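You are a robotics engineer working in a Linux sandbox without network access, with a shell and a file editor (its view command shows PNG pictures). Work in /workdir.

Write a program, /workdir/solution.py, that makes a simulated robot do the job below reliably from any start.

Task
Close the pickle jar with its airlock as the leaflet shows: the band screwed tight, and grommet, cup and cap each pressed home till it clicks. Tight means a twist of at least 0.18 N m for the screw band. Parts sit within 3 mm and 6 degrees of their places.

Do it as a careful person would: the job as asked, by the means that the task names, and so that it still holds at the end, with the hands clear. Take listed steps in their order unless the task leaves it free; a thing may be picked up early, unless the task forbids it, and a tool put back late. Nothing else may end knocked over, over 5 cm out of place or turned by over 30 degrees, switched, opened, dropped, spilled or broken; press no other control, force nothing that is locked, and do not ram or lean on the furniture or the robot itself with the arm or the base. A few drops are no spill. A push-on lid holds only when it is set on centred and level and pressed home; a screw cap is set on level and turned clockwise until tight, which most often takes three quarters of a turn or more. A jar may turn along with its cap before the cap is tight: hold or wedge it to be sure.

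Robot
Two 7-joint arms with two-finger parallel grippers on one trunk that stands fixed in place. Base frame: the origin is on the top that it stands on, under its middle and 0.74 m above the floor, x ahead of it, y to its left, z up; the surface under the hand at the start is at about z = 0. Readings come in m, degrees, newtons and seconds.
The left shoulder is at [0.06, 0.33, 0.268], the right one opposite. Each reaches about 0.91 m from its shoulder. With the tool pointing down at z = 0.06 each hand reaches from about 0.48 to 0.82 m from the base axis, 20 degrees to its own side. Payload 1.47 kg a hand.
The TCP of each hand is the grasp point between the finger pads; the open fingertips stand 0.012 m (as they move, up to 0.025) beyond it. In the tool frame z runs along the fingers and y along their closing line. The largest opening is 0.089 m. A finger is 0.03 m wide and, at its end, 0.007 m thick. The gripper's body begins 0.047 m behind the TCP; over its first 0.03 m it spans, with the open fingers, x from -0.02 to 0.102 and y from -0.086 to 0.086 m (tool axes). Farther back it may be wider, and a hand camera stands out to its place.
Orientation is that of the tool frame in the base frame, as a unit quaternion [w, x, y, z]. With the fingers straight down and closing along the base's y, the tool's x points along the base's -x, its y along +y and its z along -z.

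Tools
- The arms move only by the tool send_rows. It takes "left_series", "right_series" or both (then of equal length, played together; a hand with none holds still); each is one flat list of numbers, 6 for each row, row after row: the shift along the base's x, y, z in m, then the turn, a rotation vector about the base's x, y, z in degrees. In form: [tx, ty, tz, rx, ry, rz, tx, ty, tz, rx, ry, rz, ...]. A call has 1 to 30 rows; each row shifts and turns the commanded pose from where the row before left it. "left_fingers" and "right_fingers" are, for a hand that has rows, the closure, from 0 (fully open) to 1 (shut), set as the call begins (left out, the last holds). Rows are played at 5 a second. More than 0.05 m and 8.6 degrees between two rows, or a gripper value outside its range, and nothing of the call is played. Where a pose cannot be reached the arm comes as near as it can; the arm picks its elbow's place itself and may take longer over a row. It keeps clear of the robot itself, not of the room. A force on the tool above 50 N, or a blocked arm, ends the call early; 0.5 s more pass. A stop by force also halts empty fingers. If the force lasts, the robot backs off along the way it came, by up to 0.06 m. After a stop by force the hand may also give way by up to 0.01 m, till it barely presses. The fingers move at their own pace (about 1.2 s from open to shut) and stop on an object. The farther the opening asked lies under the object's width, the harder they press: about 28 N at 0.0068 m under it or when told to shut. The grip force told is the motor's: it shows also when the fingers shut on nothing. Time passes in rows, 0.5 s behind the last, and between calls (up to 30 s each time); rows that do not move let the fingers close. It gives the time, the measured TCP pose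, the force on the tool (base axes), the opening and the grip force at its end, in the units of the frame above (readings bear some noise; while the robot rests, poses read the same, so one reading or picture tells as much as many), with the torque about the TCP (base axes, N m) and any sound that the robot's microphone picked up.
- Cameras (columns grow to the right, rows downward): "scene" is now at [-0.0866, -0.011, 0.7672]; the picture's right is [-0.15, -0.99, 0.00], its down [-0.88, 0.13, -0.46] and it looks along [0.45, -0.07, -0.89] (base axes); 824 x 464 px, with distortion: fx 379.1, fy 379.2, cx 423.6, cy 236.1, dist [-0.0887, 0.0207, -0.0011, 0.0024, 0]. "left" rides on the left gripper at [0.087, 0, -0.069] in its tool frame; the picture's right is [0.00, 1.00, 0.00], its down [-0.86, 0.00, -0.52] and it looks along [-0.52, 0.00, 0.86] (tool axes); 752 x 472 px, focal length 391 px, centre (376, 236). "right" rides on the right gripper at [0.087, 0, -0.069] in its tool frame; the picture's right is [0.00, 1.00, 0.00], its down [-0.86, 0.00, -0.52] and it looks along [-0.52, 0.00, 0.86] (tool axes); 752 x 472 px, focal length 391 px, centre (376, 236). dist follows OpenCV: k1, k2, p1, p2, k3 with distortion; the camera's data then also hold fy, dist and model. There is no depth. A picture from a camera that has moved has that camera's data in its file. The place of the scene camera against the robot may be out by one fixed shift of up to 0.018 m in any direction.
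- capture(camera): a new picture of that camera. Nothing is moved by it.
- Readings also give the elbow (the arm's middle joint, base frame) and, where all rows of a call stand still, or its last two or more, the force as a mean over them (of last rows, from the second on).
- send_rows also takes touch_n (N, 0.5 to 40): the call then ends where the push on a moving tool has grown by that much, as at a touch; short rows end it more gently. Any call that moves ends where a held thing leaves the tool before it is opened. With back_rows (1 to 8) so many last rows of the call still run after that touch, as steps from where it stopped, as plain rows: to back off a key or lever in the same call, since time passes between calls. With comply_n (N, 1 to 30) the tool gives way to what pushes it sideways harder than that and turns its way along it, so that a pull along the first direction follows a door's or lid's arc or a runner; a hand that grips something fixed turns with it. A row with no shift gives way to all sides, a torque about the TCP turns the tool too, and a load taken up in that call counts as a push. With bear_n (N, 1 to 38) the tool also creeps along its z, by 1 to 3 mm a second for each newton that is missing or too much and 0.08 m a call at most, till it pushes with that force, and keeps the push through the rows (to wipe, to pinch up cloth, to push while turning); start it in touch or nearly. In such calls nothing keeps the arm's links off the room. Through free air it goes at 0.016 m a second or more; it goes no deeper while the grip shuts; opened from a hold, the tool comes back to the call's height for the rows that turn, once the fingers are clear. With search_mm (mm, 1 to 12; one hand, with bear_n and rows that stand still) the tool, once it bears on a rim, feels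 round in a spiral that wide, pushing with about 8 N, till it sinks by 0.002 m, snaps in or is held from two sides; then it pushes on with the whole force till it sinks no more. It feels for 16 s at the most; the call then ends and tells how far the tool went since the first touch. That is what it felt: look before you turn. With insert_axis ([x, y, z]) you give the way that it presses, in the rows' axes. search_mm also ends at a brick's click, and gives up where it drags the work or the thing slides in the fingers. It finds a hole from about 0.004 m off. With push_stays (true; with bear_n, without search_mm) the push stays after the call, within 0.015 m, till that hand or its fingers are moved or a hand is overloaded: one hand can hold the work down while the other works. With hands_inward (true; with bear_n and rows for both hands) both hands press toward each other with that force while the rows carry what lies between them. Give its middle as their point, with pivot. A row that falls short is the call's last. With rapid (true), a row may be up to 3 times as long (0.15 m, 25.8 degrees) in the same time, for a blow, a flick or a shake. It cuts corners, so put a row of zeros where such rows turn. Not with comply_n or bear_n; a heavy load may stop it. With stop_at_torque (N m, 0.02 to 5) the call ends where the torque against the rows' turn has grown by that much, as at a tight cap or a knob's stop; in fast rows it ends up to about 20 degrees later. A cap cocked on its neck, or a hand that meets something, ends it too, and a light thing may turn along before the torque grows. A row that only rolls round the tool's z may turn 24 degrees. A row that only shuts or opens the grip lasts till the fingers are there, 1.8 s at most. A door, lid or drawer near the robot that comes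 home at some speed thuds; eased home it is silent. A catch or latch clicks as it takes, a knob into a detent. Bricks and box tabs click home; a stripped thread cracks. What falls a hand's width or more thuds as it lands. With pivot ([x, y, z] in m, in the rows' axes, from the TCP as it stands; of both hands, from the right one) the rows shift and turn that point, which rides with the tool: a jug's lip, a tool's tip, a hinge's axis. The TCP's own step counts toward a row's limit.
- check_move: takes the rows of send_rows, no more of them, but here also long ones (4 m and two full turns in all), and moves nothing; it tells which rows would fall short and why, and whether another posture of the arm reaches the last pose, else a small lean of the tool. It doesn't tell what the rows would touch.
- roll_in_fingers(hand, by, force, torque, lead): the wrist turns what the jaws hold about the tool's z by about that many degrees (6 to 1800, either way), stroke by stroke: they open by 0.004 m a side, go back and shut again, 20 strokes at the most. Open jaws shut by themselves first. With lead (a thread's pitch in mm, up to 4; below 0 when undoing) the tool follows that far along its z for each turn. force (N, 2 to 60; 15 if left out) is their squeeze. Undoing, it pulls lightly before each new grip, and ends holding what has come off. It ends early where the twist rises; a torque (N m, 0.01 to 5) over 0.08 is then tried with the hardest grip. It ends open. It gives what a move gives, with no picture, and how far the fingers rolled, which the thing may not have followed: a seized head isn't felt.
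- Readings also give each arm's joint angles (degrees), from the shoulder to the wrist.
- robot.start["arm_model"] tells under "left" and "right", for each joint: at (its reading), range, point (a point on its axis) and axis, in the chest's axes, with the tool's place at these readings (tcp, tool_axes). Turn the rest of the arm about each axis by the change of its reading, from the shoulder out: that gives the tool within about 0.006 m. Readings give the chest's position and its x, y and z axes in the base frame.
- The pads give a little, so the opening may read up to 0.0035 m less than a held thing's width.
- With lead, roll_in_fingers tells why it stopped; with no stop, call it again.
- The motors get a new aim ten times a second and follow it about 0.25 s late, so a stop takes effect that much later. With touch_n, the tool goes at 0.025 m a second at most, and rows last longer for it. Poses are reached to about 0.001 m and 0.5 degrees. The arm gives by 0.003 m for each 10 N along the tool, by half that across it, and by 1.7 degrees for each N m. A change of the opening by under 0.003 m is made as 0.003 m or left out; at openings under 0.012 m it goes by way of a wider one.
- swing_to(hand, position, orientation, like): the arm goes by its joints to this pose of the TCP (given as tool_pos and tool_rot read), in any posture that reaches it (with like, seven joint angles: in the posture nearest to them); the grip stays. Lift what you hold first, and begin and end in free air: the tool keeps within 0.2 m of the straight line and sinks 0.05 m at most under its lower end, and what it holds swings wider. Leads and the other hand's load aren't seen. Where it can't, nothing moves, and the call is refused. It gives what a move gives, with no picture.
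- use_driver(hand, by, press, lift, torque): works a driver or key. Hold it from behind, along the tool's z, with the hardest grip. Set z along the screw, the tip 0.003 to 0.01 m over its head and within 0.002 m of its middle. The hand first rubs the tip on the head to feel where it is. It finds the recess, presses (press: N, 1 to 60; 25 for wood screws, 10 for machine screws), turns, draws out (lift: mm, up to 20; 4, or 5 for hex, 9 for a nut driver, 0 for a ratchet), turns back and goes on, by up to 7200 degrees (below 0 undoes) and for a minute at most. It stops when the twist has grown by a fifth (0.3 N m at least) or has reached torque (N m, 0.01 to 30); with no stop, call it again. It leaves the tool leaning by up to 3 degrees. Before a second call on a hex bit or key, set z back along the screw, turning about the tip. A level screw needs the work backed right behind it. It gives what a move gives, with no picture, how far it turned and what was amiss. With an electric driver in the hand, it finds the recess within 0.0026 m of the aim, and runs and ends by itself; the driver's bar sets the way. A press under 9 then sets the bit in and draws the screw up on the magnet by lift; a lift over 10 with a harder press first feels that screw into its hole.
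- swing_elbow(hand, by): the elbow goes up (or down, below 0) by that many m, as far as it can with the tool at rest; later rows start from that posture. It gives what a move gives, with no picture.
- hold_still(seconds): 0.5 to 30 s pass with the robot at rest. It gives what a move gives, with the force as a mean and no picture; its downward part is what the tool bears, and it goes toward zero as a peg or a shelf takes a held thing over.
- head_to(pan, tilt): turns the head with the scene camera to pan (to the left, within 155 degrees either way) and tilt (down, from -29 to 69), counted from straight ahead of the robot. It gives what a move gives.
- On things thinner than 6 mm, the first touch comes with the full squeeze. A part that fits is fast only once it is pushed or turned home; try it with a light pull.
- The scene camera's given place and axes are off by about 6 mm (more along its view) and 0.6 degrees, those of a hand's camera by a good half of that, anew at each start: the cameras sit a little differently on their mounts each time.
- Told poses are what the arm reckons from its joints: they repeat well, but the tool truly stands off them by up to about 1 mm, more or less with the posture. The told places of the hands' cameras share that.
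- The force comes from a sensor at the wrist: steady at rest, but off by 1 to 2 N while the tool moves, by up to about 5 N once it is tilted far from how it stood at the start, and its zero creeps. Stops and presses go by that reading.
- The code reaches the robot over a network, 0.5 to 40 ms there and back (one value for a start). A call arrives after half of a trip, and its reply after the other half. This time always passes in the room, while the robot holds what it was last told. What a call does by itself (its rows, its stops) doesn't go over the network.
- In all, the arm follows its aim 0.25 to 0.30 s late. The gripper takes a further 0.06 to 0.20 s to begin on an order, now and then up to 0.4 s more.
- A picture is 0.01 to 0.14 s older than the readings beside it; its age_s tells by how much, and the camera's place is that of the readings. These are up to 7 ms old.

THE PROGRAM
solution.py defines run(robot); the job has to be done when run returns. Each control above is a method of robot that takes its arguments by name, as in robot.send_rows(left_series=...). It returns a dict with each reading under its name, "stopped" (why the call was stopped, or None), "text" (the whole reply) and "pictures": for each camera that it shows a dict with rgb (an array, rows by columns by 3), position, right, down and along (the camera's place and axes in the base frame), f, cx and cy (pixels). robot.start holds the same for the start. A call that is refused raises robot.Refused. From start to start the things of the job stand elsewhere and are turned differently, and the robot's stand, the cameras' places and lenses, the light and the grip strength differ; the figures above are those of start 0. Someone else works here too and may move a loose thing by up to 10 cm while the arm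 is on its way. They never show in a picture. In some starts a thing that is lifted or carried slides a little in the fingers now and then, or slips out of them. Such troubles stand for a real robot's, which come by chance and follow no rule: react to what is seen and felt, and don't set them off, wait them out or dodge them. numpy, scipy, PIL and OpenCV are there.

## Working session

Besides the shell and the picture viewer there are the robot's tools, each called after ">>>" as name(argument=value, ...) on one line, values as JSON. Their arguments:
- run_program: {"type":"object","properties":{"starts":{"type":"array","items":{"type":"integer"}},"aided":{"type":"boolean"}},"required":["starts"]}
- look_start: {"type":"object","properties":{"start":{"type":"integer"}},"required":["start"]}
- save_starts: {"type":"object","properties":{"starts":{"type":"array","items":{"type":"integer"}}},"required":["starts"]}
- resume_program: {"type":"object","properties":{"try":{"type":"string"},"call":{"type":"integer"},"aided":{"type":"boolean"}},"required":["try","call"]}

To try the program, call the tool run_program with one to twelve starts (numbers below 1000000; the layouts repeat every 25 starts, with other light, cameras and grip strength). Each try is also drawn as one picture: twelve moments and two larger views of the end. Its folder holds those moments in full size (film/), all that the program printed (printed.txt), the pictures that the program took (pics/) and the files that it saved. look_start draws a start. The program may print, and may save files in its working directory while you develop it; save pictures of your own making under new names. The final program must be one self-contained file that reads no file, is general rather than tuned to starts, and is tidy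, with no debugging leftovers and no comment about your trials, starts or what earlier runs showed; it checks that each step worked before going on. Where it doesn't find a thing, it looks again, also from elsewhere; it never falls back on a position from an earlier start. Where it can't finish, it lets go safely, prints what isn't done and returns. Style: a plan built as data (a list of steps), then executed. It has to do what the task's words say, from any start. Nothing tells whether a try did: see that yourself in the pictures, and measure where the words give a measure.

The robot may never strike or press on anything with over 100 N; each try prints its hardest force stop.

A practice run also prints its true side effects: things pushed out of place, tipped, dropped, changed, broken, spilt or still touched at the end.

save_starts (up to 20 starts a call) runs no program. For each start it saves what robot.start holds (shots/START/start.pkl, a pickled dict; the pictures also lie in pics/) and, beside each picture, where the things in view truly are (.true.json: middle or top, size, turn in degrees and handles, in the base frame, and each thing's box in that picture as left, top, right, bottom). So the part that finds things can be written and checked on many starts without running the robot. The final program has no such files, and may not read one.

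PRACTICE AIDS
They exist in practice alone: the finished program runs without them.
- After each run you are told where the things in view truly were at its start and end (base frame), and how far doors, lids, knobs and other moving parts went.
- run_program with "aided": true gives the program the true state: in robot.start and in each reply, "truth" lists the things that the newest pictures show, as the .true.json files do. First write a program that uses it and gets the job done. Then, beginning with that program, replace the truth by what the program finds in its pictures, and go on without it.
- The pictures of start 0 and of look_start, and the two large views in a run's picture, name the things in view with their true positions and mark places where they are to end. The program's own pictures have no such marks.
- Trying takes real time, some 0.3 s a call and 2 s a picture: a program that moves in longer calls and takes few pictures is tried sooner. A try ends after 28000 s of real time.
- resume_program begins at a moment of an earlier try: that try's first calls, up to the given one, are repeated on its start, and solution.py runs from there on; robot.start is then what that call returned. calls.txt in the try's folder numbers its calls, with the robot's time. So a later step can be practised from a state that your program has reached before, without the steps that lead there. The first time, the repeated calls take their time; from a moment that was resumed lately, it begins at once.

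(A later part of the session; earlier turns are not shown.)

```bash
cd /workdir; ls; wc -l src/*.py dev/*.py
```

```text
dev
pics
runs
shots
solution.py
src
start0
tab.py
tmp
   215 src/a_geom.py
   197 src/b1_shapes.py
   229 src/b2_sight.py
    56 src/b3_things.py
   178 src/c_space.py
    96 src/d_rig.py
   270 src/e_scene.py
   101 src/f_arms.py
   183 src/g_look.py
   190 src/h_grasp.py
   361 src/i_job.py
    54 dev/ba.py
    28 dev/colors.py
   110 dev/common.py
    70 dev/ex.py
    55 dev/fingcal.py
    86 dev/hooks.py
    41 dev/kin.py
    38 dev/kin2.py
     7 dev/layouts.py
     6 dev/load.py
    11 dev/q.py
    60 dev/shapecal.py
    12 dev/sheet.py
     5 dev/solution_dev.py
    38 dev/survey_script.py
     9 dev/t2.py
    25 dev/t_hand.py
    18 dev/t_plan.py
    34 dev/t_scene.py
    28 dev/t_sph.py
    10 dev/tags.py
    14 dev/vis.py
    41 dev/vt.py
  2876 total
```

```bash
cd /workdir; cat src/a_geom.py src/b1_shapes.py src/b3_things.py
```

```text
"""Close the pickle jar with its airlock: find each part with the cameras, fit it and check it."""
from copy import copy
from dataclasses import dataclass
from itertools import product

import cv2
import numpy as np
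from scipy.spatial.transform import Rotation

# ----------------------------------------------------------------------------------------------
# Geometry and kinematics
# ----------------------------------------------------------------------------------------------
MM = 0.001
EX, EY, UP = np.eye(3)
HANDS = ("left", "right")
OTHER = {"left": "right", "right": "left"}
TOOL_DOWN = np.diag([-1.0, 1.0, -1.0])
OPEN = 0.0889

SHOULDER = {"left": np.array([0.06, 0.33, 0.268]), "right": np.array([0.06, -0.33, 0.268])}
JOINT_SIGN = {"left": np.array([-1.0, 1, -1, 1, -1, 1, -1]), "right": np.ones(7)}
JOINT_LOW = np.radians([-175, -116, -175, -3, -175, -95, -175])
JOINT_HIGH = np.radians([175, 118, 175, 181, 175, 178, 175])
UPPER_ARM = np.array([0.0525, 0, 0.293])
FOREARM = np.array([-0.0775, 0, 0.3425])
WRIST = np.array([-0.076, 0, 0.097])
FLANGE_TO_TCP = 0.1498
FLANGE_TO_TOOL = np.diag([-1.0, -1.0, 1.0])


def first(items):
    return items[0]


def unit(v):
    v = np.asarray(v, float)
    return v / (np.linalg.norm(v, axis=-1, keepdims=True) + 1e-12)


def norm(v):
    return np.linalg.norm(v, axis=-1)


def turn(axis, degrees):
    return Rotation.from_rotvec(unit(axis) * np.radians(degrees)).as_matrix()


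def from_rotvec(v):
    return Rotation.from_rotvec(v).as_matrix()


def to_rotvec(R):
    return Rotation.from_matrix(R).as_rotvec()


def angle_between(a, b):
    return np.degrees(np.arctan2(norm(np.cross(a, b)), np.dot(a, b)))


def align(a, b):
    """The smallest rotation that takes direction a to direction b."""
    axis = np.cross(a, b)
    return turn(axis if norm(axis) > 1e-9 else across(a)[0], angle_between(a, b))


def across(axis):
    """Two unit vectors at right angles to an axis and to each other."""
    u = unit(np.cross(axis, EX if abs(axis[0]) < 0.8 else EY))
    return u, np.cross(axis, u)


def heading(degrees):
    return np.array([np.cos(np.radians(degrees)), np.sin(np.radians(degrees)), 0.0])


@dataclass
class Pose:
    p: np.ndarray
    R: np.ndarray

    def to_world(self, points):
        return points @ self.R.T + self.p

    def to_local(self, points):
        return (points - self.p) @ self.R

    def __matmul__(self, other):
        return Pose(self.to_world(other.p), self.R @ other.R)

    def inverse(self):
        return Pose(-self.p @ self.R, self.R.T)

    def shifted(self, by):
        return Pose(self.p + by, self.R)

    def turned(self, R, about=None):
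        about = self.p if about is None else about
        return Pose(about + R @ (self.p - about), R @ self.R)

    @property
    def axis(self):
        return self.R[:, 2]

    @property
    def tilt(self):
        return angle_between(self.axis, UP)

    def toward(self, other, share):
        return Pose(self.p + share * (other.p - self.p), from_rotvec(share * to_rotvec(other.R @ self.R.T)) @ self.R)


def standing(place, axis=UP):
    return Pose(np.array(place, float), align(UP, axis))


def planar_turns(angles, i, j):
    R = np.zeros(np.shape(angles) + (3, 3))
    R[..., 3 - i - j, 3 - i - j] = 1
    R[..., i, i] = R[..., j, j] = np.cos(angles)
    R[..., j, i] = np.sin(angles)
    R[..., i, j] = -R[..., j, i]
    return R


def about_z(angles):
    return planar_turns(angles, 0, 1)


def about_y(angles):
    return planar_turns(angles, 2, 0)


def link_frames(hand, q):
    """Origins and axes of the seven links, the last being the tool, for one or many postures."""
    q = np.asarray(q) * JOINT_SIGN[hand]
    R = [about_z(q[..., 0])]
    for k in range(1, 7):
        R.append(R[-1] @ (about_y if k % 2 else about_z)(q[..., k]))
    R[6] = R[6] @ FLANGE_TO_TOOL
    shoulder = SHOULDER[hand] + 0 * R[0][..., 0]
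    elbow = shoulder + R[2] @ UPPER_ARM
    wrist = elbow + R[3] @ FOREARM
    tcp = wrist + R[5] @ WRIST + R[6][..., 2] * FLANGE_TO_TCP
    return [shoulder, shoulder, elbow, elbow, wrist, wrist, tcp], R


def tool_pose(hand, q):
    origins, axes = link_frames(hand, q)
    return Pose(origins[6], axes[6])


def postures_for(hand, pose, samples=240):
    """Elbow-up postures that reach a pose, in closed form for each angle of the last joint."""
    q7 = np.linspace(JOINT_LOW[6], JOINT_HIGH[6], samples)
    R6 = pose.R @ FLANGE_TO_TOOL @ about_z(-q7)
    wrist = pose.p - pose.R[:, 2] * FLANGE_TO_TCP - R6 @ WRIST - SHOULDER[hand]
    a, b = norm(UPPER_ARM), norm(FOREARM)
    bend = (norm(wrist) ** 2 - a * a - b * b) / (2 * a * b)
    near = np.abs(bend) < 1
    q7, R6, u = q7[near], R6[near], unit(wrist[near])
    q4 = np.arccos(bend[near]) + np.arctan2(*UPPER_ARM[::2]) - np.arctan2(*FOREARM[::2])
    R4 = about_y(q4)
    v = unit(UPPER_ARM + R4 @ FOREARM)
    vx = np.cross(EY, v)
    lean = (R6[:, :, 1] * u).sum(1)
    side = R6[:, :, 1] - lean[:, None] * u
    cos = -(R4[:, :, 2] * v).sum(1) * lean / ((R4[:, :, 2] * vx).sum(1) * norm(side) + 1e-12)
    sin, side = np.sqrt(np.clip(1 - cos ** 2, 0, 1)), unit(side)
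    found = []
    for swivel in (1, -1):
        ux = cos[:, None] * side + swivel * sin[:, None] * np.cross(u, side)
        R3 = np.stack([ux, np.cross(u, ux), u], 2) @ np.stack([vx, EY + 0 * v, v], 1)
        M = np.swapaxes(R3 @ R4, 1, 2) @ R6
        q5, q6 = np.arctan2(-M[:, 0, 1], M[:, 1, 1]), np.arctan2(-M[:, 2, 0], M[:, 2, 2])
        s = np.where(R3[:, 2, 0] < 0, 1.0, -1.0)
        q1, q3 = np.arctan2(s * R3[:, 1, 2], s * R3[:, 0, 2]), np.arctan2(s * R3[:, 2, 1], -s * R3[:, 2, 0])
        q2 = s * np.arccos(np.clip(R3[:, 2, 2], -1, 1))
        found.append(np.stack([q1, q2, q3, q4, q5, q6, q7], 1)[np.abs(cos) <= 1])
    Q = np.vstack(found) * JOINT_SIGN[hand]
    return Q[within_limits(Q)]


def within_limits(q, margin=np.radians(2.0)):
    return ((q > JOINT_LOW + margin) & (q < JOINT_HIGH - margin)).all(-1)


def jacobian(hand, q):
    origins, R = link_frames(hand, q)
    axes = np.stack([R[j][..., 1 if j % 2 else 2] for j in range(7)], -2) * JOINT_SIGN[hand][:, None]
    levers = origins[6][..., None, :] - np.stack(origins, -2)
    return np.swapaxes(np.concatenate([np.cross(axes, levers), 0.3 * axes], -1), -1, -2), Pose(origins[6], R[6])


def follow_line(hand, q, goal):
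    """Postures along a straight move, with the least joint motion as the arm makes it; None if it fails."""
    J, start = jacobian(hand, q)
    steps = int(max(norm(goal.p - start.p) / 0.012, norm(to_rotvec(goal.R @ start.R.T)) / 0.1)) + 1
    path, now = [np.array(q)], start
    for k in range(1, steps + 1):
        aim = start.toward(goal, k / steps)
        for _ in range(5):
            error = np.r_[aim.p - now.p, 0.3 * to_rotvec(aim.R @ now.R.T)]
            if norm(error) < 0.0005:
                break
            q = q + J.T @ np.linalg.solve(J @ J.T + 1e-5 * np.eye(6), error)
            J, now = jacobian(hand, q)
        if norm(error) > 0.001 or not within_limits(q, np.radians(1.0)) or np.abs(q - path[-1]).max() > 0.3:
            return None
        path.append(q)


def fingertip(width):
    """How far the fingertips stand beyond the TCP at an opening."""
    return np.sqrt(0.055 ** 2 - (width / 2 - 0.009) ** 2) - 0.03004


# ----------------------------------------------------------------------------------------------
# Shapes: each tells its distance from points, what it hides, and which edges it shows to an eye
# ----------------------------------------------------------------------------------------------
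def box_distance(points, half, rounding=0.0):
    d = np.abs(points) - (np.asarray(half) - rounding)
    return norm(np.maximum(d, 0)) + np.minimum(d.max(-1), 0) - rounding


def span_between(start, step, low, high):
    """The shares of a step between which a coordinate lies within two bounds."""
    step = np.where(np.abs(step) < 1e-9, 1e-9, step)
    a, b = (low - start) / step, (high - start) / step
    return np.maximum(np.minimum(a, b), 0), np.minimum(np.maximum(a, b), 1)


def points_along(segments, spacing):
    """Evenly spaced points on straight segments, and their directions."""
    points, directions = [np.zeros((0, 3))], [np.zeros((0, 3))]
    for a, b in segments:
        count = int(np.clip(norm(b - a) / spacing, 1, 60))
        points.append(a + (b - a) * ((np.arange(count) + 0.5) / count)[:, None])
        directions.append(np.tile(unit(b - a), (count, 1)))
    return np.vstack(points), np.vstack(directions)


class Solid:
    """A body of revolution about z, made of tubes: inner radius, outer radius, bottom and top in mm.

    Its origin is halfway up. `squash` scales it along y, as a soft part is between the fingers.
    """

    def __init__(self, *tubes, squash=1.0):
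        self.given, self.scale = tubes, np.array([1, squash, 1])
        self.tubes = np.array(tubes, float) * MM
        self.height, self.radius = self.tubes[:, 3].max(), self.tubes[:, 1].max()
        self.tubes[:, 2:] -= self.height / 2
        filled = {(r, z): self.filled_quarters(r, z) for r in np.unique(self.tubes[:, :2])
                  for z in np.unique(self.tubes[:, 2:]) if r > 0}
        ridges = np.array([corner for corner, count in filled.items() if count == 1])
        self.creases = [corner for corner, count in filled.items()
                        if count == 1 or count == 3 and norm(ridges - corner).min() > 1.5 * MM]
        levels = np.unique(self.tubes[:, 2:])
        self.walls = [(self.tubes[(self.tubes[:, 2] <= a) & (self.tubes[:, 3] >= b), 1].max(), a, b)
                      for a, b in zip(levels, levels[1:]) if b - a > 1.5 * MM]
        ring = np.array([heading(a) for a in range(0, 360, 15)])
        self.hull = np.vstack([ring * tube[1] + UP * z for tube in self.tubes for z in tube[2:]]) * self.scale
        self.core = np.vstack([ring * (max(inner, outer / 3) + outer) / 2 + UP * (bottom + top) / 2
                               for inner, outer, bottom, top in self.tubes]) * self.scale
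        self.middle = np.average([(a + b) / 2 for _, a, b in self.walls],
                                 weights=[r * r * (b - a) for r, a, b in self.walls]) * UP
        self.extent = max(2 * self.radius, self.height)

    def filled_quarters(self, r, z):
        around = [(r + dr, 0, z + dz) for dr in (-2e-5, 2e-5) for dz in (-2e-5, 2e-5)]
        return int((self.distance(np.array(around)) < 0).sum())

    def distance(self, points):
        r, z = norm(points[..., :2] / self.scale[:2])[..., None], points[..., 2:]
        inner, outer, bottom, top = self.tubes.T
        dr, dz = np.maximum(np.where(inner > 0, inner - r, -1), r - outer), np.maximum(bottom - z, z - top)
        return (np.hypot(np.maximum(dr, 0), np.maximum(dz, 0)) + np.minimum(np.maximum(dr, dz), 0)).min(-1)

    def hides(self, points, eye, margin):
        start, step = points / self.scale, (eye - points) / self.scale
        nearest = -(start[:, :2] * step[:, :2]).sum(1) / ((step[:, :2] ** 2).sum(1) + 1e-12)
        hidden = np.zeros(len(points), bool)
        for inner, outer, bottom, top in self.tubes:
            a, b = span_between(start[:, 2], step[:, 2], bottom - margin, top + margin)
            ra, rb, least = (norm(start[:, :2] + s[:, None] * step[:, :2]) for s in (a, b, np.clip(nearest, a, b)))
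            hidden |= (a < b) & (least < outer + margin) & (np.maximum(ra, rb) > inner - margin)
        return hidden

    def edges(self, eye, spacing):
        flat = (eye / self.scale)[:2]
        bearing, sides = np.degrees(np.arctan2(flat[1], flat[0])), []
        for r, bottom, top in self.walls:
            if norm(flat) > r:
                for sign in (-1, 1):
                    side = r * heading(bearing + sign * np.degrees(np.arccos(r / norm(flat))))
                    sides.append((side + bottom * UP, side + top * UP))
        points, directions = ([part] for part in points_along(sides, spacing))
        for r, z in self.creases:
            a = np.linspace(0, 2 * np.pi, int(np.clip(2 * np.pi * r / spacing, 16, 120)), endpoint=False)
            points.append(np.c_[r * np.cos(a), r * np.sin(a), z + 0 * a])
            directions.append(np.c_[-np.sin(a), np.cos(a), 0 * a])
        points, directions = np.vstack(points) * self.scale, np.vstack(directions) * self.scale
        seen = ~self.hides(points, eye, -0.15 * MM)
        return points[seen], directions[seen]


class Block:
    """A box about its origin; it shows the edges of its top."""

    def __init__(self, *size):
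        self.half = np.array(size) / 2
        self.hull = self.half * [(x, y, z) for z in (1, -1) for x, y in ((1, 1), (1, -1), (-1, -1), (-1, 1))]

    def distance(self, points):
        return box_distance(points, self.half)

    def hides(self, points, eye, margin):
        a, b = span_between(points, eye - points, -self.half - margin, self.half + margin)
        return a.max(1) < b.min(1)

    def edges(self, eye, spacing):
        return points_along(zip(self.hull[:4], np.roll(self.hull[:4], 1, 0)), spacing)


class Flask:
    """A convex body on its origin, with rounded-square sections (half width and height in mm); it shows its silhouette."""

    def __init__(self, *sections, squareness=4.5):
        self.sections, self.squareness = np.array(sections) * MM, squareness
        ring = np.array([heading(a) for a in range(0, 360, 6)])
        ring /= self.spread(ring)[:, None]
        self.hull = np.vstack([ring * half + UP * z for half, z in self.sections])
        self.bounds = Solid(*[(0, 1.1 * a[0], a[1], b[1]) for a, b in zip(sections, sections[1:])])

    def spread(self, points):
        return (np.abs(points[..., :2]) ** self.squareness).sum(-1) ** (1 / self.squareness)

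    def distance(self, points):
        half, z = self.sections.T
        side = np.maximum(self.spread(points) - half.max(), 0.75 * (
            self.spread(points) - np.interp(points[..., 2], z, half)))
        above = points[..., 2] - z[-1]
        return np.hypot(np.maximum(side, 0), np.maximum(above, 0)) + np.minimum(np.maximum(side, above), 0)

    def hides(self, points, eye, margin):
        lift = UP * self.bounds.height / 2
        return self.bounds.hides(points - lift, eye - lift, margin)

    def edges(self, eye, spacing):
        rays = self.hull - eye
        along = unit(rays.mean(0))
        flat = rays @ np.transpose(across(along)) / (rays @ along)[:, None]
        corners = self.hull[cv2.convexHull(np.float32(flat), returnPoints=False).ravel()]
        return points_along(zip(corners, np.roll(corners, 1, 0)), spacing)


class Balls:
    """Balls given by centre and radius."""

    def __init__(self, balls):
        self.centres, self.radii = balls[:, :3], balls[:, 3]

    def hides(self, points, eye, margin):
        rays, centres = points - eye, self.centres - eye
        length = (rays ** 2).sum(1)[:, None]
        reach = rays @ centres.T
        share = np.clip(reach / length, 0, 1)
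        return ((centres ** 2).sum(1) - 2 * share * reach + share ** 2 * length < (self.radii + margin) ** 2).any(1)


class Wires:
    """Bare straight edges."""

    def __init__(self, segments):
        self.segments = segments

    def edges(self, eye, spacing):
        return points_along(self.segments, spacing)


@dataclass
class Body:
    shape: object
    pose: Pose

    def distance(self, points):
        return self.shape.distance(self.pose.to_local(points))

    def hides(self, points, eye, margin=0.6 * MM):
        return self.shape.hides(self.pose.to_local(points), self.pose.to_local(eye), margin)

    def hull(self):
        return self.pose.to_world(self.shape.hull)

    def may_hide(self, points, eye):
        """A quick test by bounding balls."""
        if not hasattr(self.shape, "hull"):
            return True
        middle = points.mean(0)
        radius = norm(self.shape.hull).max() + norm(points - middle).max()
        ray = middle - eye
        return norm(eye + np.clip((self.pose.p - eye) @ ray / (ray @ ray), 0, 1) * ray - self.pose.p) < radius + MM


def finger_blocks(tool, width):
    """Plates, backings and knuckles of a hand, as bodies that may hide things from a camera."""
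    tip, y = fingertip(width), width / 2
    parts = [((.032, .007, .05), (0, y + .0035, tip - .025)), ((.02, .013, .042), (0, y + .0065, tip - .03)),
             ((.024, .06, .04), (0, y + .03, tip - .058))]
    return [Body(Block(*size), tool @ Pose(np.array(at) * [1, side, 1], np.eye(3)))
            for size, at in parts for side in (1, -1)]


# ----------------------------------------------------------------------------------------------
# The things of the job
# ----------------------------------------------------------------------------------------------
@dataclass(eq=False)
class Part:
    name: str
    shape: Solid
    colour: Colour
    seat: float          # height of its middle once it is set on the jar
    sinks: float         # how far it goes down from the rim that takes it to its seat
    grips: tuple         # walls to take it by (bottom, top and radius in mm), the best first
    onto: "Part" = None  # the part that takes it, if not the jar's neck
    may_fall: float = 0  # how far above its seat it may be let go
    pinch: float = 0.008  # how far under its width the fingers are sent
    squeeze: float = 1   # the share of its width that is left then
    clear: bool = False  # whether it can be seen through
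    rests: float = 0     # the tilt at which it is laid on the table


GUARD = Part("guard", Solid((0, 19.55, 0, 3.1), (0, 5.9, 0, 20.2), (0, 5.1, 0, 21)),
             Colour((-150, -110), (0.5, 9)), 0.127, 0.0235, ((3.1, 20.2, 5.9), (0, 3.1, 19.55)), may_fall=0.018)
SEAL = Part("seal", Solid((17, 19.3, 0, 7.7), (17, 24, 5.3, 7.7)),
            Colour((-45, -21), (0.66, 9)), 0.139, 0.0053, ((5.3, 7.7, 24),), may_fall=0.0036, pinch=0.048, squeeze=0.46)
LID = Part("lid", Solid((7.85, 16, 0, 7), (7.85, 24, 4.2, 7), (7.85, 12.85, 0, 17.9)),
           Colour(saturation=(0, 0.11), brightness=(100, 999)), 0.148, 0.0042, ((7, 17.9, 12.85), (4.2, 7, 24)), SEAL)
BAND = Part("band", Solid((25, 27.4, 0, 16.9), (18.35, 27.4, 15.2, 16.9)),
            Colour((-92, -60), (0.58, 9), (50, 999)), 0.146, 0.0085, ((0, 16.9, 27.4),), LID)
GROMMET = Part("grommet", Solid((4.8, 6.8, 0, 16.8), (4.8, 11.4, 8.1, 16.8)),
               Colour(saturation=(0, 0.26), brightness=(0, 70)), 0.159, 0.007, ((8.1, 16.8, 11.4),), LID, squeeze=0.8)
CUP = Part("cup", Solid((0, 4.3, 0, 59.5), (0, 19, 20.2, 22.2), (17.2, 19, 20.2, 68)),
           Colour((50, 235), (0.02, 0.3), (85, 999)), 0.181, 0.0195, ((20.2, 68, 19),), GROMMET, clear=True, rests=90)
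BELL = Part("bell", Solid((6.7, 10.35, 0, 30.4), (0, 10.35, 28, 30.4)),
            Colour((95, 145), (0.27, 9)), 0.194, 0.028, ((0, 30.4, 10.35),), CUP, may_fall=0.022)
CAP = Part("cap", Solid((19.4, 22.05, 0, 11.9), (0, 21.25, 9.4, 13)),
           Colour((-21, 8), (0.58, 9)), 0.212, 0.0084, ((0, 11.9, 22.05),), CUP)
PARTS = (GUARD, SEAL, LID, BAND, GROMMET, CUP, BELL, CAP)

JAR = Flask((56, 0), (53.7, 95), (39, 114))
JAR_COLOUR = Colour((-175, -55), (0.12, 0.7), (0, 175))
NECK = Solid((20.4, 23.9, 0, 23.4))
NECK_COLOUR = Colour((-175, -112), (0.17, 0.5), (70, 999))
JAR_HEIGHT = 0.14
BOARD = Block(0.32, 0.08, 0.01)
BOARD_COLOUR = Colour((-88, -54), (0.15, 0.36), (115, 999))
SOCKET = Solid((4.6, 12.5, 0, 14))
SOCKET_OFFSET = 0.045
PAPER_COLOUR = Colour(saturation=(0, 0.19), brightness=(85, 999))
TABLE_COLOUR = Colour((-62, -34), (0.3, 0.62))
LEAFLET_WIDTH, LEAFLET_DEPTH, LEAFLET_HEIGHT = 0.42, 0.193, 0.267
FIXTURES = [Body(shape, standing([*place[:2], shape.height / 2])) for shape, place in (
    (Solid((0, 66, 0, 14), (0, 48, 0, 170)), SHOULDER["left"]), (Solid((0, 66, 0, 14), (0, 48, 0, 170)), SHOULDER["right"]),
    (Solid((0, 80, 0, 14), (0, 30, 0, 760)), (0, 0)))]
ALL_LOW_THINGS = Body(Block(3, 3, 0.3), standing([0, 0, 0]))
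ANY_LEAFLET = Body(Block(0.4, 1, 2 * LEAFLET_HEIGHT), standing([0.56, 0, 0]))
```

```bash
cd /workdir; cat src/b2_sight.py src/c_space.py
```

```text
# ----------------------------------------------------------------------------------------------
# Pictures, and fitting a shape's edges to them
# ----------------------------------------------------------------------------------------------
NOMINAL_MOUNT = Pose(np.array([0.0867, 0, -0.06925]),
                     Rotation.from_matrix([[0, -.856, -.517], [1, 0, 0], [0, -.517, .856]]).as_matrix())


TABLE_TONE = np.log([139.0, 95.5, 60.5])
GREY = np.array([0.07, -0.11])


@dataclass(frozen=True)
class Colour:
    """Bounds on hue (degrees), saturation and brightness; the first two are of log(red/green) and log(blue/green)."""
    hue: tuple = (-180, 180)
    saturation: tuple = (0, 9)
    brightness: tuple = (0, 999)


class View:
    """A hand's camera at some pose of the tool: what it would see, and where."""

    def __init__(self, tool, mount, width, lens, robot=()):
        self.tool, self.camera, self.width = tool, tool @ mount, width
        self.f, self.centre = lens["f"], np.array([lens["cx"], lens["cy"]]) - 0.5
        self.size = np.array(lens["rgb"].shape[1::-1])
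        self.screens = [*finger_blocks(tool, width), *robot]

    def project(self, points):
        local = self.camera.to_local(points)
        return self.centre + self.f * local[..., :2] / np.maximum(local[..., 2:], 1e-3)

    def rays(self, pixels):
        flat = (np.asarray(pixels) - self.centre) / self.f
        return unit(np.concatenate([flat, np.ones_like(flat[..., :1])], -1) @ self.camera.R.T)

    def on_level(self, pixels, z):
        rays = self.rays(pixels)
        return self.camera.p + rays * (z - self.camera.p[2]) / np.minimum(rays[..., 2:], -0.02)

    def pixel_size(self, point):
        return max(self.camera.to_local(point)[2], 0.08) / self.f

    def shows(self, points, screens=(), border=4):
        """Which points are in the picture and hidden neither by the fingers nor by other bodies."""
        pixels = self.project(points)
        shown = ((pixels > border) & (pixels < self.size - border)).all(-1)
        for screen in (*self.screens, *screens):
            if shown.any() and screen.may_hide(points, self.camera.p):
                shown &= ~screen.hides(points, self.camera.p)
        return shown


class Picture(View):
    """One shot of a hand's camera, with its colours and their gradients."""

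    def __init__(self, shot, tool_place, mount, width, robot=(), cast=0.0):
        axes = Rotation.from_matrix(np.c_[shot["right"], shot["down"], shot["along"]]).as_matrix()
        super().__init__(Pose(np.array(tool_place), axes @ NOMINAL_MOUNT.R.T), mount, width, shot, robot)
        self.rgb = cv2.GaussianBlur(np.asarray(shot["rgb"], np.float32), (0, 0), 0.6)
        self.tone = np.log(cv2.GaussianBlur(self.rgb, (0, 0), 0.8) + 8) - np.float32(cast)
        warm, blue = (self.tone[..., k] - self.tone[..., 1] - np.float32(grey) for k, grey in zip((0, 2), GREY))
        self.qualities = np.degrees(np.arctan2(blue, warm)), np.hypot(warm, blue), np.exp(self.tone.max(2)) - 8
        grain = (2 + 0.02 * cv2.blur(self.rgb.max(2), (5, 5)))[..., None]
        gx, gy = (cv2.Sobel(self.rgb, cv2.CV_32F, *order, scale=0.125) / grain for order in ((1, 0), (0, 1)))
        self.tensor = np.dstack([(gx * gx).sum(2), (gx * gy).sum(2), (gy * gy).sum(2)])

    def colour_cast(self):
        """How the table's colour in this picture differs from its usual one."""
        off, cast = (self.tone[::4, ::4] - TABLE_TONE).reshape(-1, 3), np.zeros(3)
        for _ in range(4):
            alike = (norm(off - cast - (off - cast)[:, 1:2]) < 0.12) & (np.abs(off[:, 1] - cast[1]) < 0.4)
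            if alike.mean() > 0.1:
                cast = np.median(off[alike], 0)
        return cast

    def mask(self, colour):
        hue, saturation, brightness = self.qualities
        return (((hue - colour.hue[0]) % 360 <= colour.hue[1] - colour.hue[0])
                & (saturation >= colour.saturation[0]) & (saturation <= colour.saturation[1])
                & (brightness >= colour.brightness[0]) & (brightness <= colour.brightness[1]))

    def coloured(self, points, colour):
        """For each point, whether the picture has a colour there."""
        columns, rows = np.clip(np.rint(self.project(points)), 0, self.size - 1).astype(int).T
        return self.mask(colour)[rows, columns]

    def spots(self, colour, extent, level, count=6):
        """Pixels in the middle of patches of a colour that are about as large as a thing at some level."""
        mask = cv2.morphologyEx(np.float32(self.mask(colour)), cv2.MORPH_OPEN, np.ones((2, 2), np.uint8))
        side = int(np.clip(0.55 * extent / self.pixel_size(self.on_level(self.centre, level)), 4, 110)) * 2 + 1
        inner, outer = (cv2.blur(mask, (s, s), borderType=cv2.BORDER_CONSTANT) for s in (side, 2 * side + 1))
        response, found = inner - 0.9 * np.maximum(4 * outer - inner, 0) / 3, []
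        while len(found) < count and response.max() > 0.06:
            row, column = np.unravel_index(response.argmax(), response.shape)
            top, left = max(row - side // 2, 0), max(column - side // 2, 0)
            rows, columns = np.nonzero(mask[top:row + side // 2 + 1, left:column + side // 2 + 1])
            found.append(np.array([left + columns.mean(), top + rows.mean()]))
            cv2.circle(response, (int(column), int(row)), side, 0, -1)
        return found

    def contrast(self, pixels, normals):
        """Strength of edges that run across the normals (one normal for each row of pixels); 1 is faint."""
        xx, xy, yy = np.moveaxis(cv2.remap(self.tensor, pixels.astype(np.float32), None, cv2.INTER_LINEAR), -1, 0)
        nx, ny = normals[:, :1], normals[:, 1:]
        head_on = nx * nx * xx + 2 * nx * ny * xy + ny * ny * yy
        return np.sqrt(np.maximum(head_on - 3 * (xx + yy - head_on), 0))


class Outline:
    """The edges that a body should show in a picture: points, their pixels and the normals there."""

    def __init__(self, body, picture, screens, spacing=3.0):
        pose = body.pose
        points, directions = body.shape.edges(pose.to_local(picture.camera.p), spacing * picture.pixel_size(pose.p))
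        points, directions = pose.to_world(points), directions @ pose.R.T
        shown = np.flatnonzero(picture.shows(points, screens)) if len(points) else np.zeros(0, int)
        shown = np.sort(shown[np.unique(picture.project(points[shown]) // (spacing - 0.5) @ [1, 1000], True)[1]])
        self.picture, self.points = picture, points[shown]
        self.pixels = picture.project(self.points)
        self.normals = unit(picture.project(self.points + 1e-4 * directions[shown]) - self.pixels)[:, ::-1] * [1, -1]

    def __len__(self):
        return len(self.points)

    def best_shift(self, reach):
        """The shift in pixels, within a reach, at which the outline lies best on the picture's edges."""
        steps = np.arange(-np.ceil(reach), np.ceil(reach) + 1, 1 + reach // 14)
        shifts = np.stack(np.meshgrid(steps, steps), -1).reshape(-1, 2)
        some = slice(None, None, 1 + len(self) // 120)
        contrast = self.picture.contrast(self.pixels[some, None] + shifts, self.normals[some])
        merit = (contrast / (contrast + 2)).mean(0) * (1 - 0.1 * (norm(shifts) / reach) ** 2)
        return shifts[merit.argmax()], merit.max()

    def crossings(self, shift, reach):
        """Offsets and strengths of the edges met along each normal."""
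        steps = np.arange(-np.ceil(reach) - 1, np.ceil(reach) + 2)
        c = self.picture.contrast((self.pixels + shift)[:, None] + steps[:, None] * self.normals[:, None], self.normals)
        before, here, after = c[:, :-2], c[:, 1:-1], c[:, 2:]
        peak = (here > before) & (here >= after)
        fine = np.where(peak, 0.5 * (before - after) / np.minimum(before - 2 * here + after, -1e-6), 0)
        return steps[1:-1] + fine + (self.normals @ shift)[:, None], peak * here ** 2 / (here ** 2 + 1)

    def slopes(self, origin):
        """How far each pixel moves along its normal as the body shifts, and as it turns about an origin."""
        camera = self.picture.camera
        local = camera.to_local(self.points)
        by_shift = np.c_[self.normals, -(self.normals * local[:, :2]).sum(1) / local[:, 2]]
        by_shift = (by_shift * self.picture.f / local[:, 2:]) @ camera.R.T
        return np.c_[by_shift, np.cross(self.points - origin, by_shift)]


@dataclass
class Fit:
    pose: Pose
    support: float   # share of the expected edge points that were found
    count: int       # number of expected edge points
    shifts: list     # what each picture was off by, in pixels

    @property
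    def merit(self):
        return (self.support - 0.5) * self.count


def leeway(shift=(10, 10, 10), tilt=(20, 20, 0.01)):
    """How far a pose may be off: mm along and degrees about its own axes."""
    return np.r_[np.array(shift) * MM, np.radians(tilt)]


def fit(body, pictures, slack, screens=(), reach=3 * MM, wobble=0.8 * MM, swell=0.1 * MM):
    """Moves a body from its assumed pose till its edges lie on those in the pictures.

    `slack` is the leeway of the assumed pose and `reach` how far to search. Each picture may be shifted
    against the others by about `wobble`, and may show the body's outline wider or narrower by `swell`.
    """
    start = pose = body.pose
    sizes = np.array([picture.pixel_size(pose.p) for picture in pictures])
    play = np.array([wobble * (len(pictures) > 1)] * 2 + [swell]) / sizes[:, None] + 1e-4
    axes = np.eye(6 + play.size)
    axes[:3, :3] = axes[3:6, 3:6] = start.R
    prior = axes @ np.diag(np.r_[slack, play.ravel()] ** -2.0) @ axes.T
    x, found = np.zeros(len(axes)), np.zeros(0)
    stages = [(3.5, 3.0, 2.5)] * int(reach > 4 * MM) + [(2.5, 2.5, 1.8), (2.0, 1.4, 1.0), (1.2, 0.9, 0.8), (0.8, 0.8)]
    for stage, widths in enumerate(stages):
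        rows, offsets, strengths, aims = [], [], [], []
        for k, picture in enumerate(pictures):
            outline, own = Outline(Body(body.shape, pose), picture, screens), slice(6 + 3 * k, 9 + 3 * k)
            if len(outline) < 8:
                continue
            shift = outline.best_shift(reach / sizes[k])[0] if stage == 0 and reach else x[own][:2]
            offset, strength = outline.crossings(shift, 2.7 * widths[0])
            spokes = outline.pixels - outline.pixels.mean(0)
            row = np.zeros((len(outline), len(x)))
            row[:, :6] = outline.slopes(pose.p)
            row[:, own] = np.c_[outline.normals, (spokes * outline.normals).sum(1) / norm(spokes).mean()]
            rows.append(row)
            offsets.append(offset + (row[:, :6] @ x[:6])[:, None])
            strengths.append(strength)
            aims.append(row @ x + outline.normals @ (shift - x[own][:2]))
        if not rows:
            return Fit(start, 0.0, 0, np.zeros((len(pictures), 2)))
        rows, offsets, strengths, aims = (np.concatenate(a) for a in (rows, offsets, strengths, aims))
        for width in widths:
            weights = strengths * np.exp(-0.5 * ((offsets - aims[:, None]) / width) ** 2)
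            chosen = np.arange(len(rows)), weights.argmax(1)
            found, weighted = weights[chosen], rows.T * weights[chosen] / (1.3 * width) ** 2
            x = np.linalg.solve(weighted @ rows + prior, weighted @ offsets[chosen])
            aims = rows @ x
        pose = start.turned(from_rotvec(x[3:6])).shifted(x[:3])
    return Fit(pose, float(found.mean()), len(found), x[6:].reshape(-1, 3)[:, :2])


FINGER_EDGES = np.array([  # silhouette lines of a finger in mm: across it, out from its pad, and from its tip
    [(16.03, 6.84, -3), (16.03, 6.84, -16)], [(15.78, 3, -2.33), (15.78, 6, -2.33)],
    [(-10, -.07, -1.5), (10, -.07, -1.5)], [(-14.45, 0, -6), (-14.45, 0, -30)],
    [(7.44, 10.5, -11.15), (7.44, 12.5, -11.15)], [(7.9, 13.81, -14), (7.9, 13.81, -24)]]) * MM


def measure_mount(picture):
    """Where the camera truly sits on the hand, from the fingers in its picture; and how well they matched."""
    edges = FINGER_EDGES + [0, picture.width / 2, fingertip(picture.width)]
    fingers = Wires(NOMINAL_MOUNT.to_local(np.vstack([edges, edges * [1, -1, 1]])))
    view = copy(picture)
    view.camera, view.screens = Pose(np.zeros(3), np.eye(3)), []
    best = max((fit(Body(fingers, view.camera.shifted(depth * MM * UP)), [view], leeway((4, 4, 4), (.25, .25, .25)),
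                    reach=0.009, swell=0) for depth in (-10, -5, 0, 5, 10)), key=lambda result: result.support)
    return NOMINAL_MOUNT @ best.pose.inverse(), best.support


# ----------------------------------------------------------------------------------------------
# Room to move: the robot as balls, the things as distance fields
# ----------------------------------------------------------------------------------------------
ARM_BALLS = np.array([  # link, centre in the link's axes (right arm), radius
    (0, 0, 0, -.23, .05), (0, 0, 0, -.17, .048), (0, 0, 0, -.11, .048), (0, 0, 0, -.05, .052), (0, 0, 0, 0, .056),
    (1, 0, .07, 0, .052), (1, 0, .115, 0, .05), (1, 0, .11, .06, .05), (1, 0, .09, .12, .05), (1, 0, .02, .14, .05),
    (1, 0, 0, .19, .048), (2, -.0525, 0, -.05, .048), (2, -.02, 0, -.01, .052), (2, 0, -.02, 0, .052),
    (3, 0, -.10, 0, .048), (3, -.04, -.10, .06, .048), (3, -.0775, -.07, .11, .046), (3, -.0775, 0, .13, .046),
    (3, -.0775, 0, .18, .044), (4, 0, 0, -.13, .042), (4, 0, .04, -.09, .04), (4, 0, .07, -.05, .04),
    (4, 0, .07, 0, .04), (5, 0, 0, 0, .046), (5, -.04, 0, .01, .046), (5, -.076, 0, 0, .046),
    (5, -.076, 0, .04, .042), (5, -.076, 0, .075, .042)])
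BODY_BALLS = np.array(  # the gripper's body and camera: centre in the tool's axes, radius
    [(0, y, z, r) for y in (-.028, 0, .028) for z, r in ((-.07, .026), (-.095, .03), (-.125, .034))]
    + [(x, y, -.055, .009) for x in (-.014, .014) for y in (-.044, -.022, 0, .022, .044)]
    + [(-.044, 0, -.095, .022), (-.044, 0, -.115, .022), (-.05, 0, -.17, .018), (.094, 0, -.08, .025),
       (.07, 0, -.1, .012), (.05, 0, -.113, .012)])
ROUGH_HAND = np.array([(0, -.06, -.06, .025), (0, .06, -.06, .025), (0, 0, -.09, .052), (0, -.035, 0, .02),
                       (0, .035, 0, .02), (.094, 0, -.08, .025)])
NO_BALLS = np.array([(0, 0, 0, -1.0)])
SHOULDER_BACK = np.radians(-62)  # leaning back farther, the arm is apt to choose a posture of its own
MAST_BALLS = np.array([(0, 0, z, .028) for z in np.arange(.12, .76, .04)] + [(.01, 0, .05, .07), (-.05, 0, .8, .07)])


def finger_balls(width):
    """The fingers and their knuckles at an opening, in the tool's axes."""
    tip, y = fingertip(width), width / 2
    half = [(x, y + .0035, tip - z, .0035) for x in (-.012, -.006, 0, .006, .012) for z in (.0035, .009, .016, .024, .034)]
    half += [(x, y + out, tip - .001, .001) for x in (-.015, .015) for out in (.001, .006)]
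    half += [(x, y + .009, tip - z, .0045) for x in (-.0065, 0, .0065) for z in (.0128, .022, .032)]
    half += [(x, y + .011, tip - .046, .009) for x in (-.008, .008)]
    corner = np.array([y + .036 + .1 * (OPEN - width), -.069 + .3 * (OPEN - width)])
    half += [(0, *((1 - s) * np.array([y + .013, tip - .046]) + s * corner), .01) for s in (.35, .7, 1)]
    half = np.array(half)
    return np.vstack([half, half * [1, -1, 1, 1]])


def hand_balls(width):
    return np.vstack([finger_balls(width), BODY_BALLS])


def arm_balls(hand, Q):
    origins, axes = link_frames(hand, Q)
    local = ARM_BALLS[:, 1:4] * [1, JOINT_SIGN[hand][0], 1]
    centres = [origins[int(k)] + axes[int(k)] @ c for k, c in zip(ARM_BALLS[:, 0], local)]
    return np.stack(centres, -2), origins[6], axes[6]


def whole_arm(hand, q):
    """The balls of an arm and, generously, of its gripper."""
    centres, p, R = arm_balls(hand, q)
    gripper = np.array([(0, y, z, .045) for y in (-.04, .04) for z in (-.02, -.09)] + [(.09, 0, -.08, .025)])
    return np.vstack([np.c_[centres, ARM_BALLS[:, 4]], np.c_[gripper[:, :3] @ R.T + p, gripper[:, 3]]])


def ball_gap(a, a_radii, b, b_radii):
    return (norm(a[..., :, None, :] - b[..., None, :, :]) - a_radii[:, None] - b_radii).min((-1, -2))


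class Space:
    """What one arm has to keep clear of. Each obstacle is a function from points to distances."""

    def __init__(self, hand, obstacles, other_posture):
        self.hand, self.obstacles = hand, obstacles
        self.foreign = np.vstack([whole_arm(OTHER[hand], other_posture) + [0, 0, 0, .015], MAST_BALLS])

    def gap(self, points, radii):
        distance = points[..., 2]
        for obstacle in self.obstacles:
            distance = np.minimum(distance, obstacle(points))
        return (distance - radii).min(-1)

    def tool_gap(self, pose, balls):
        return self.gap(pose.to_world(balls[:, :3]), balls[:, 3])

    def arm_gap(self, Q):
        """Clearance of the arm's links from the room, and of arm and gripper from the robot itself."""
        centres, p, R = arm_balls(self.hand, Q)
        link, radii = ARM_BALLS[:, 0], ARM_BALLS[:, 4]
        gripper = ROUGH_HAND[:, :3] @ np.swapaxes(R, -1, -2) + p[..., None, :]

        def links(first, last):
            chosen = (link >= first) & (link <= last)
            return centres[..., chosen, :], radii[chosen]

        hand, foreign = (gripper, ROUGH_HAND[:, 3]), (self.foreign[:, :3], self.foreign[:, 3])
        return np.minimum.reduce([
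            self.gap(*links(2, 5)) - 0.015,
            ball_gap(*links(4, 5), *links(0, 1)) - 0.008,
            ball_gap(*hand, *links(0, 1)) - 0.008,
            ball_gap(*hand, *links(3, 4)) - 0.008,
            ball_gap(*links(1, 5), *foreign) - 0.01,
            ball_gap(*hand, *foreign) - 0.01])

    def path_gaps(self, Q, balls):
        """Clearance of the arm, clearance of the hand, and the TCP's place at each posture."""
        origins, axes = link_frames(self.hand, Q)
        points = balls[:, :3] @ np.swapaxes(axes[6], -1, -2) + origins[6][:, None]
        return self.arm_gap(Q), self.gap(points, balls[:, 3]), origins[6]

    def postures(self, pose, near, count=3):
        """A few clear and comfortable postures for a pose, with their costs, the best first."""
        Q = postures_for(self.hand, pose)
        Q = Q[Q[:, 1] > SHOULDER_BACK]
        if not len(Q):
            return []
        room = np.minimum(Q - JOINT_LOW, JOINT_HIGH - Q)
        cost = (12 * np.maximum(0, 0.25 - room) ** 2).sum(1) + 0.4 * Q[:, 2] ** 2 + 0.15 * Q[:, 4] ** 2
        agility = np.linalg.svd(jacobian(self.hand, Q)[0], compute_uv=False)[:, -1]
        cost += 0.06 * np.abs(Q - near).sum(1) + 40 * np.maximum(0, 0.075 - agility)
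        order = np.argsort(cost)[:60:2]
        Q, gap = Q[order], self.arm_gap(Q[order])
        cost = cost[order] + 30 * np.maximum(0, 0.02 - gap)
        chosen = []
        for k in np.argsort(cost):
            if gap[k] > 0 and len(chosen) < count and all(np.abs(Q[k] - q).max() > 0.2 for _, q in chosen):
                chosen.append((cost[k], Q[k]))
        return chosen

    def line(self, q, goal, balls, margin=0.0):
        """The posture at the end of a straight move, and the arm's clearance on the way; None if it isn't clear."""
        path = follow_line(self.hand, q, goal)
        if path is None:
            return None
        arm, tool, _ = self.path_gaps(path, balls)
        return (path[-1], arm.min()) if arm.min() > min(0, arm[0]) - MM and tool.min() > min(margin, tool[0]) - MM else None

    def way_down(self, goal, rise, balls, near, farther=()):
        """The cost of coming to a pose in a line from `rise` off it, and the posture to begin with; or None.

        The line begins higher by the steps in `farther`, as far as the arm allows.
        """
        for cost, q in self.postures(goal, near, 2):
            moved = self.line(q, goal.shifted(rise), balls)
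            if moved:
                cost += 30 * max(0, 0.015 - moved[1])
                for step in farther:
                    q = moved[0]
                    moved = self.line(q, tool_pose(self.hand, q).shifted(step * UP), balls, 0.01)
                    if not moved or moved[0][1] < SHOULDER_BACK:
                        return cost + 0.2, q
                return cost, moved[0]
        return None

    def route(self, a, b, balls, rng, margin=0.025):
        """Postures to swing through from a to b: directly, by raised postures, or by a random detour."""
        end_arm, end_tool, end_place = self.path_gaps(np.array([a, b]), balls)

        def clear(x, y):
            steps = int(np.abs((y - x) * [1, 1, 1, 1, .6, .6, .3]).max() / 0.03) + 2
            arm, tool, place = self.path_gaps(x + (y - x) * np.linspace(0, 1, steps)[:, None], balls)
            leeway = 0.15 * norm(place[:, None] - end_place)
            return ((arm > np.minimum(0, (end_arm + leeway).min(1)) - 0.003).all()
                    and (tool > np.minimum(margin, (end_tool + leeway).min(1)) - 0.003).all())

        def raised(q):
            pose = tool_pose(self.hand, q)
            outward = unit((pose.p - SHOULDER[self.hand]) * [1, 1, 0])
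            options = [q]
            for up, out in ((.08, 0), (.08, .06), (.18, 0), (.18, .08), (.12, -.08), (.24, -.1)):
                path = follow_line(self.hand, q, pose.shifted(up * UP + out * outward))
                if path is not None and clear(q, path[-1]):
                    options.append(path[-1])
            return options

        if clear(a, b):
            return [b]
        starts, ends = raised(a), raised(b)
        for i, j in sorted(np.ndindex(len(starts), len(ends)), key=sum)[1:]:
            if clear(starts[i], ends[j]):
                return [starts[i]] * (i > 0) + [ends[j]] * (j > 0) + [b]
        for _ in range(150):
            x, y = starts[rng.integers(len(starts))], ends[rng.integers(len(ends))]
            via = x + (y - x) * rng.uniform(0.2, 0.8) + rng.normal(0, 0.4, 7)
            if within_limits(via) and self.arm_gap(via) > 0 and clear(x, via) and clear(via, y):
                return [x] * (x is not a) + [via] + [y] * (y is not b) + [b]
        return None
```

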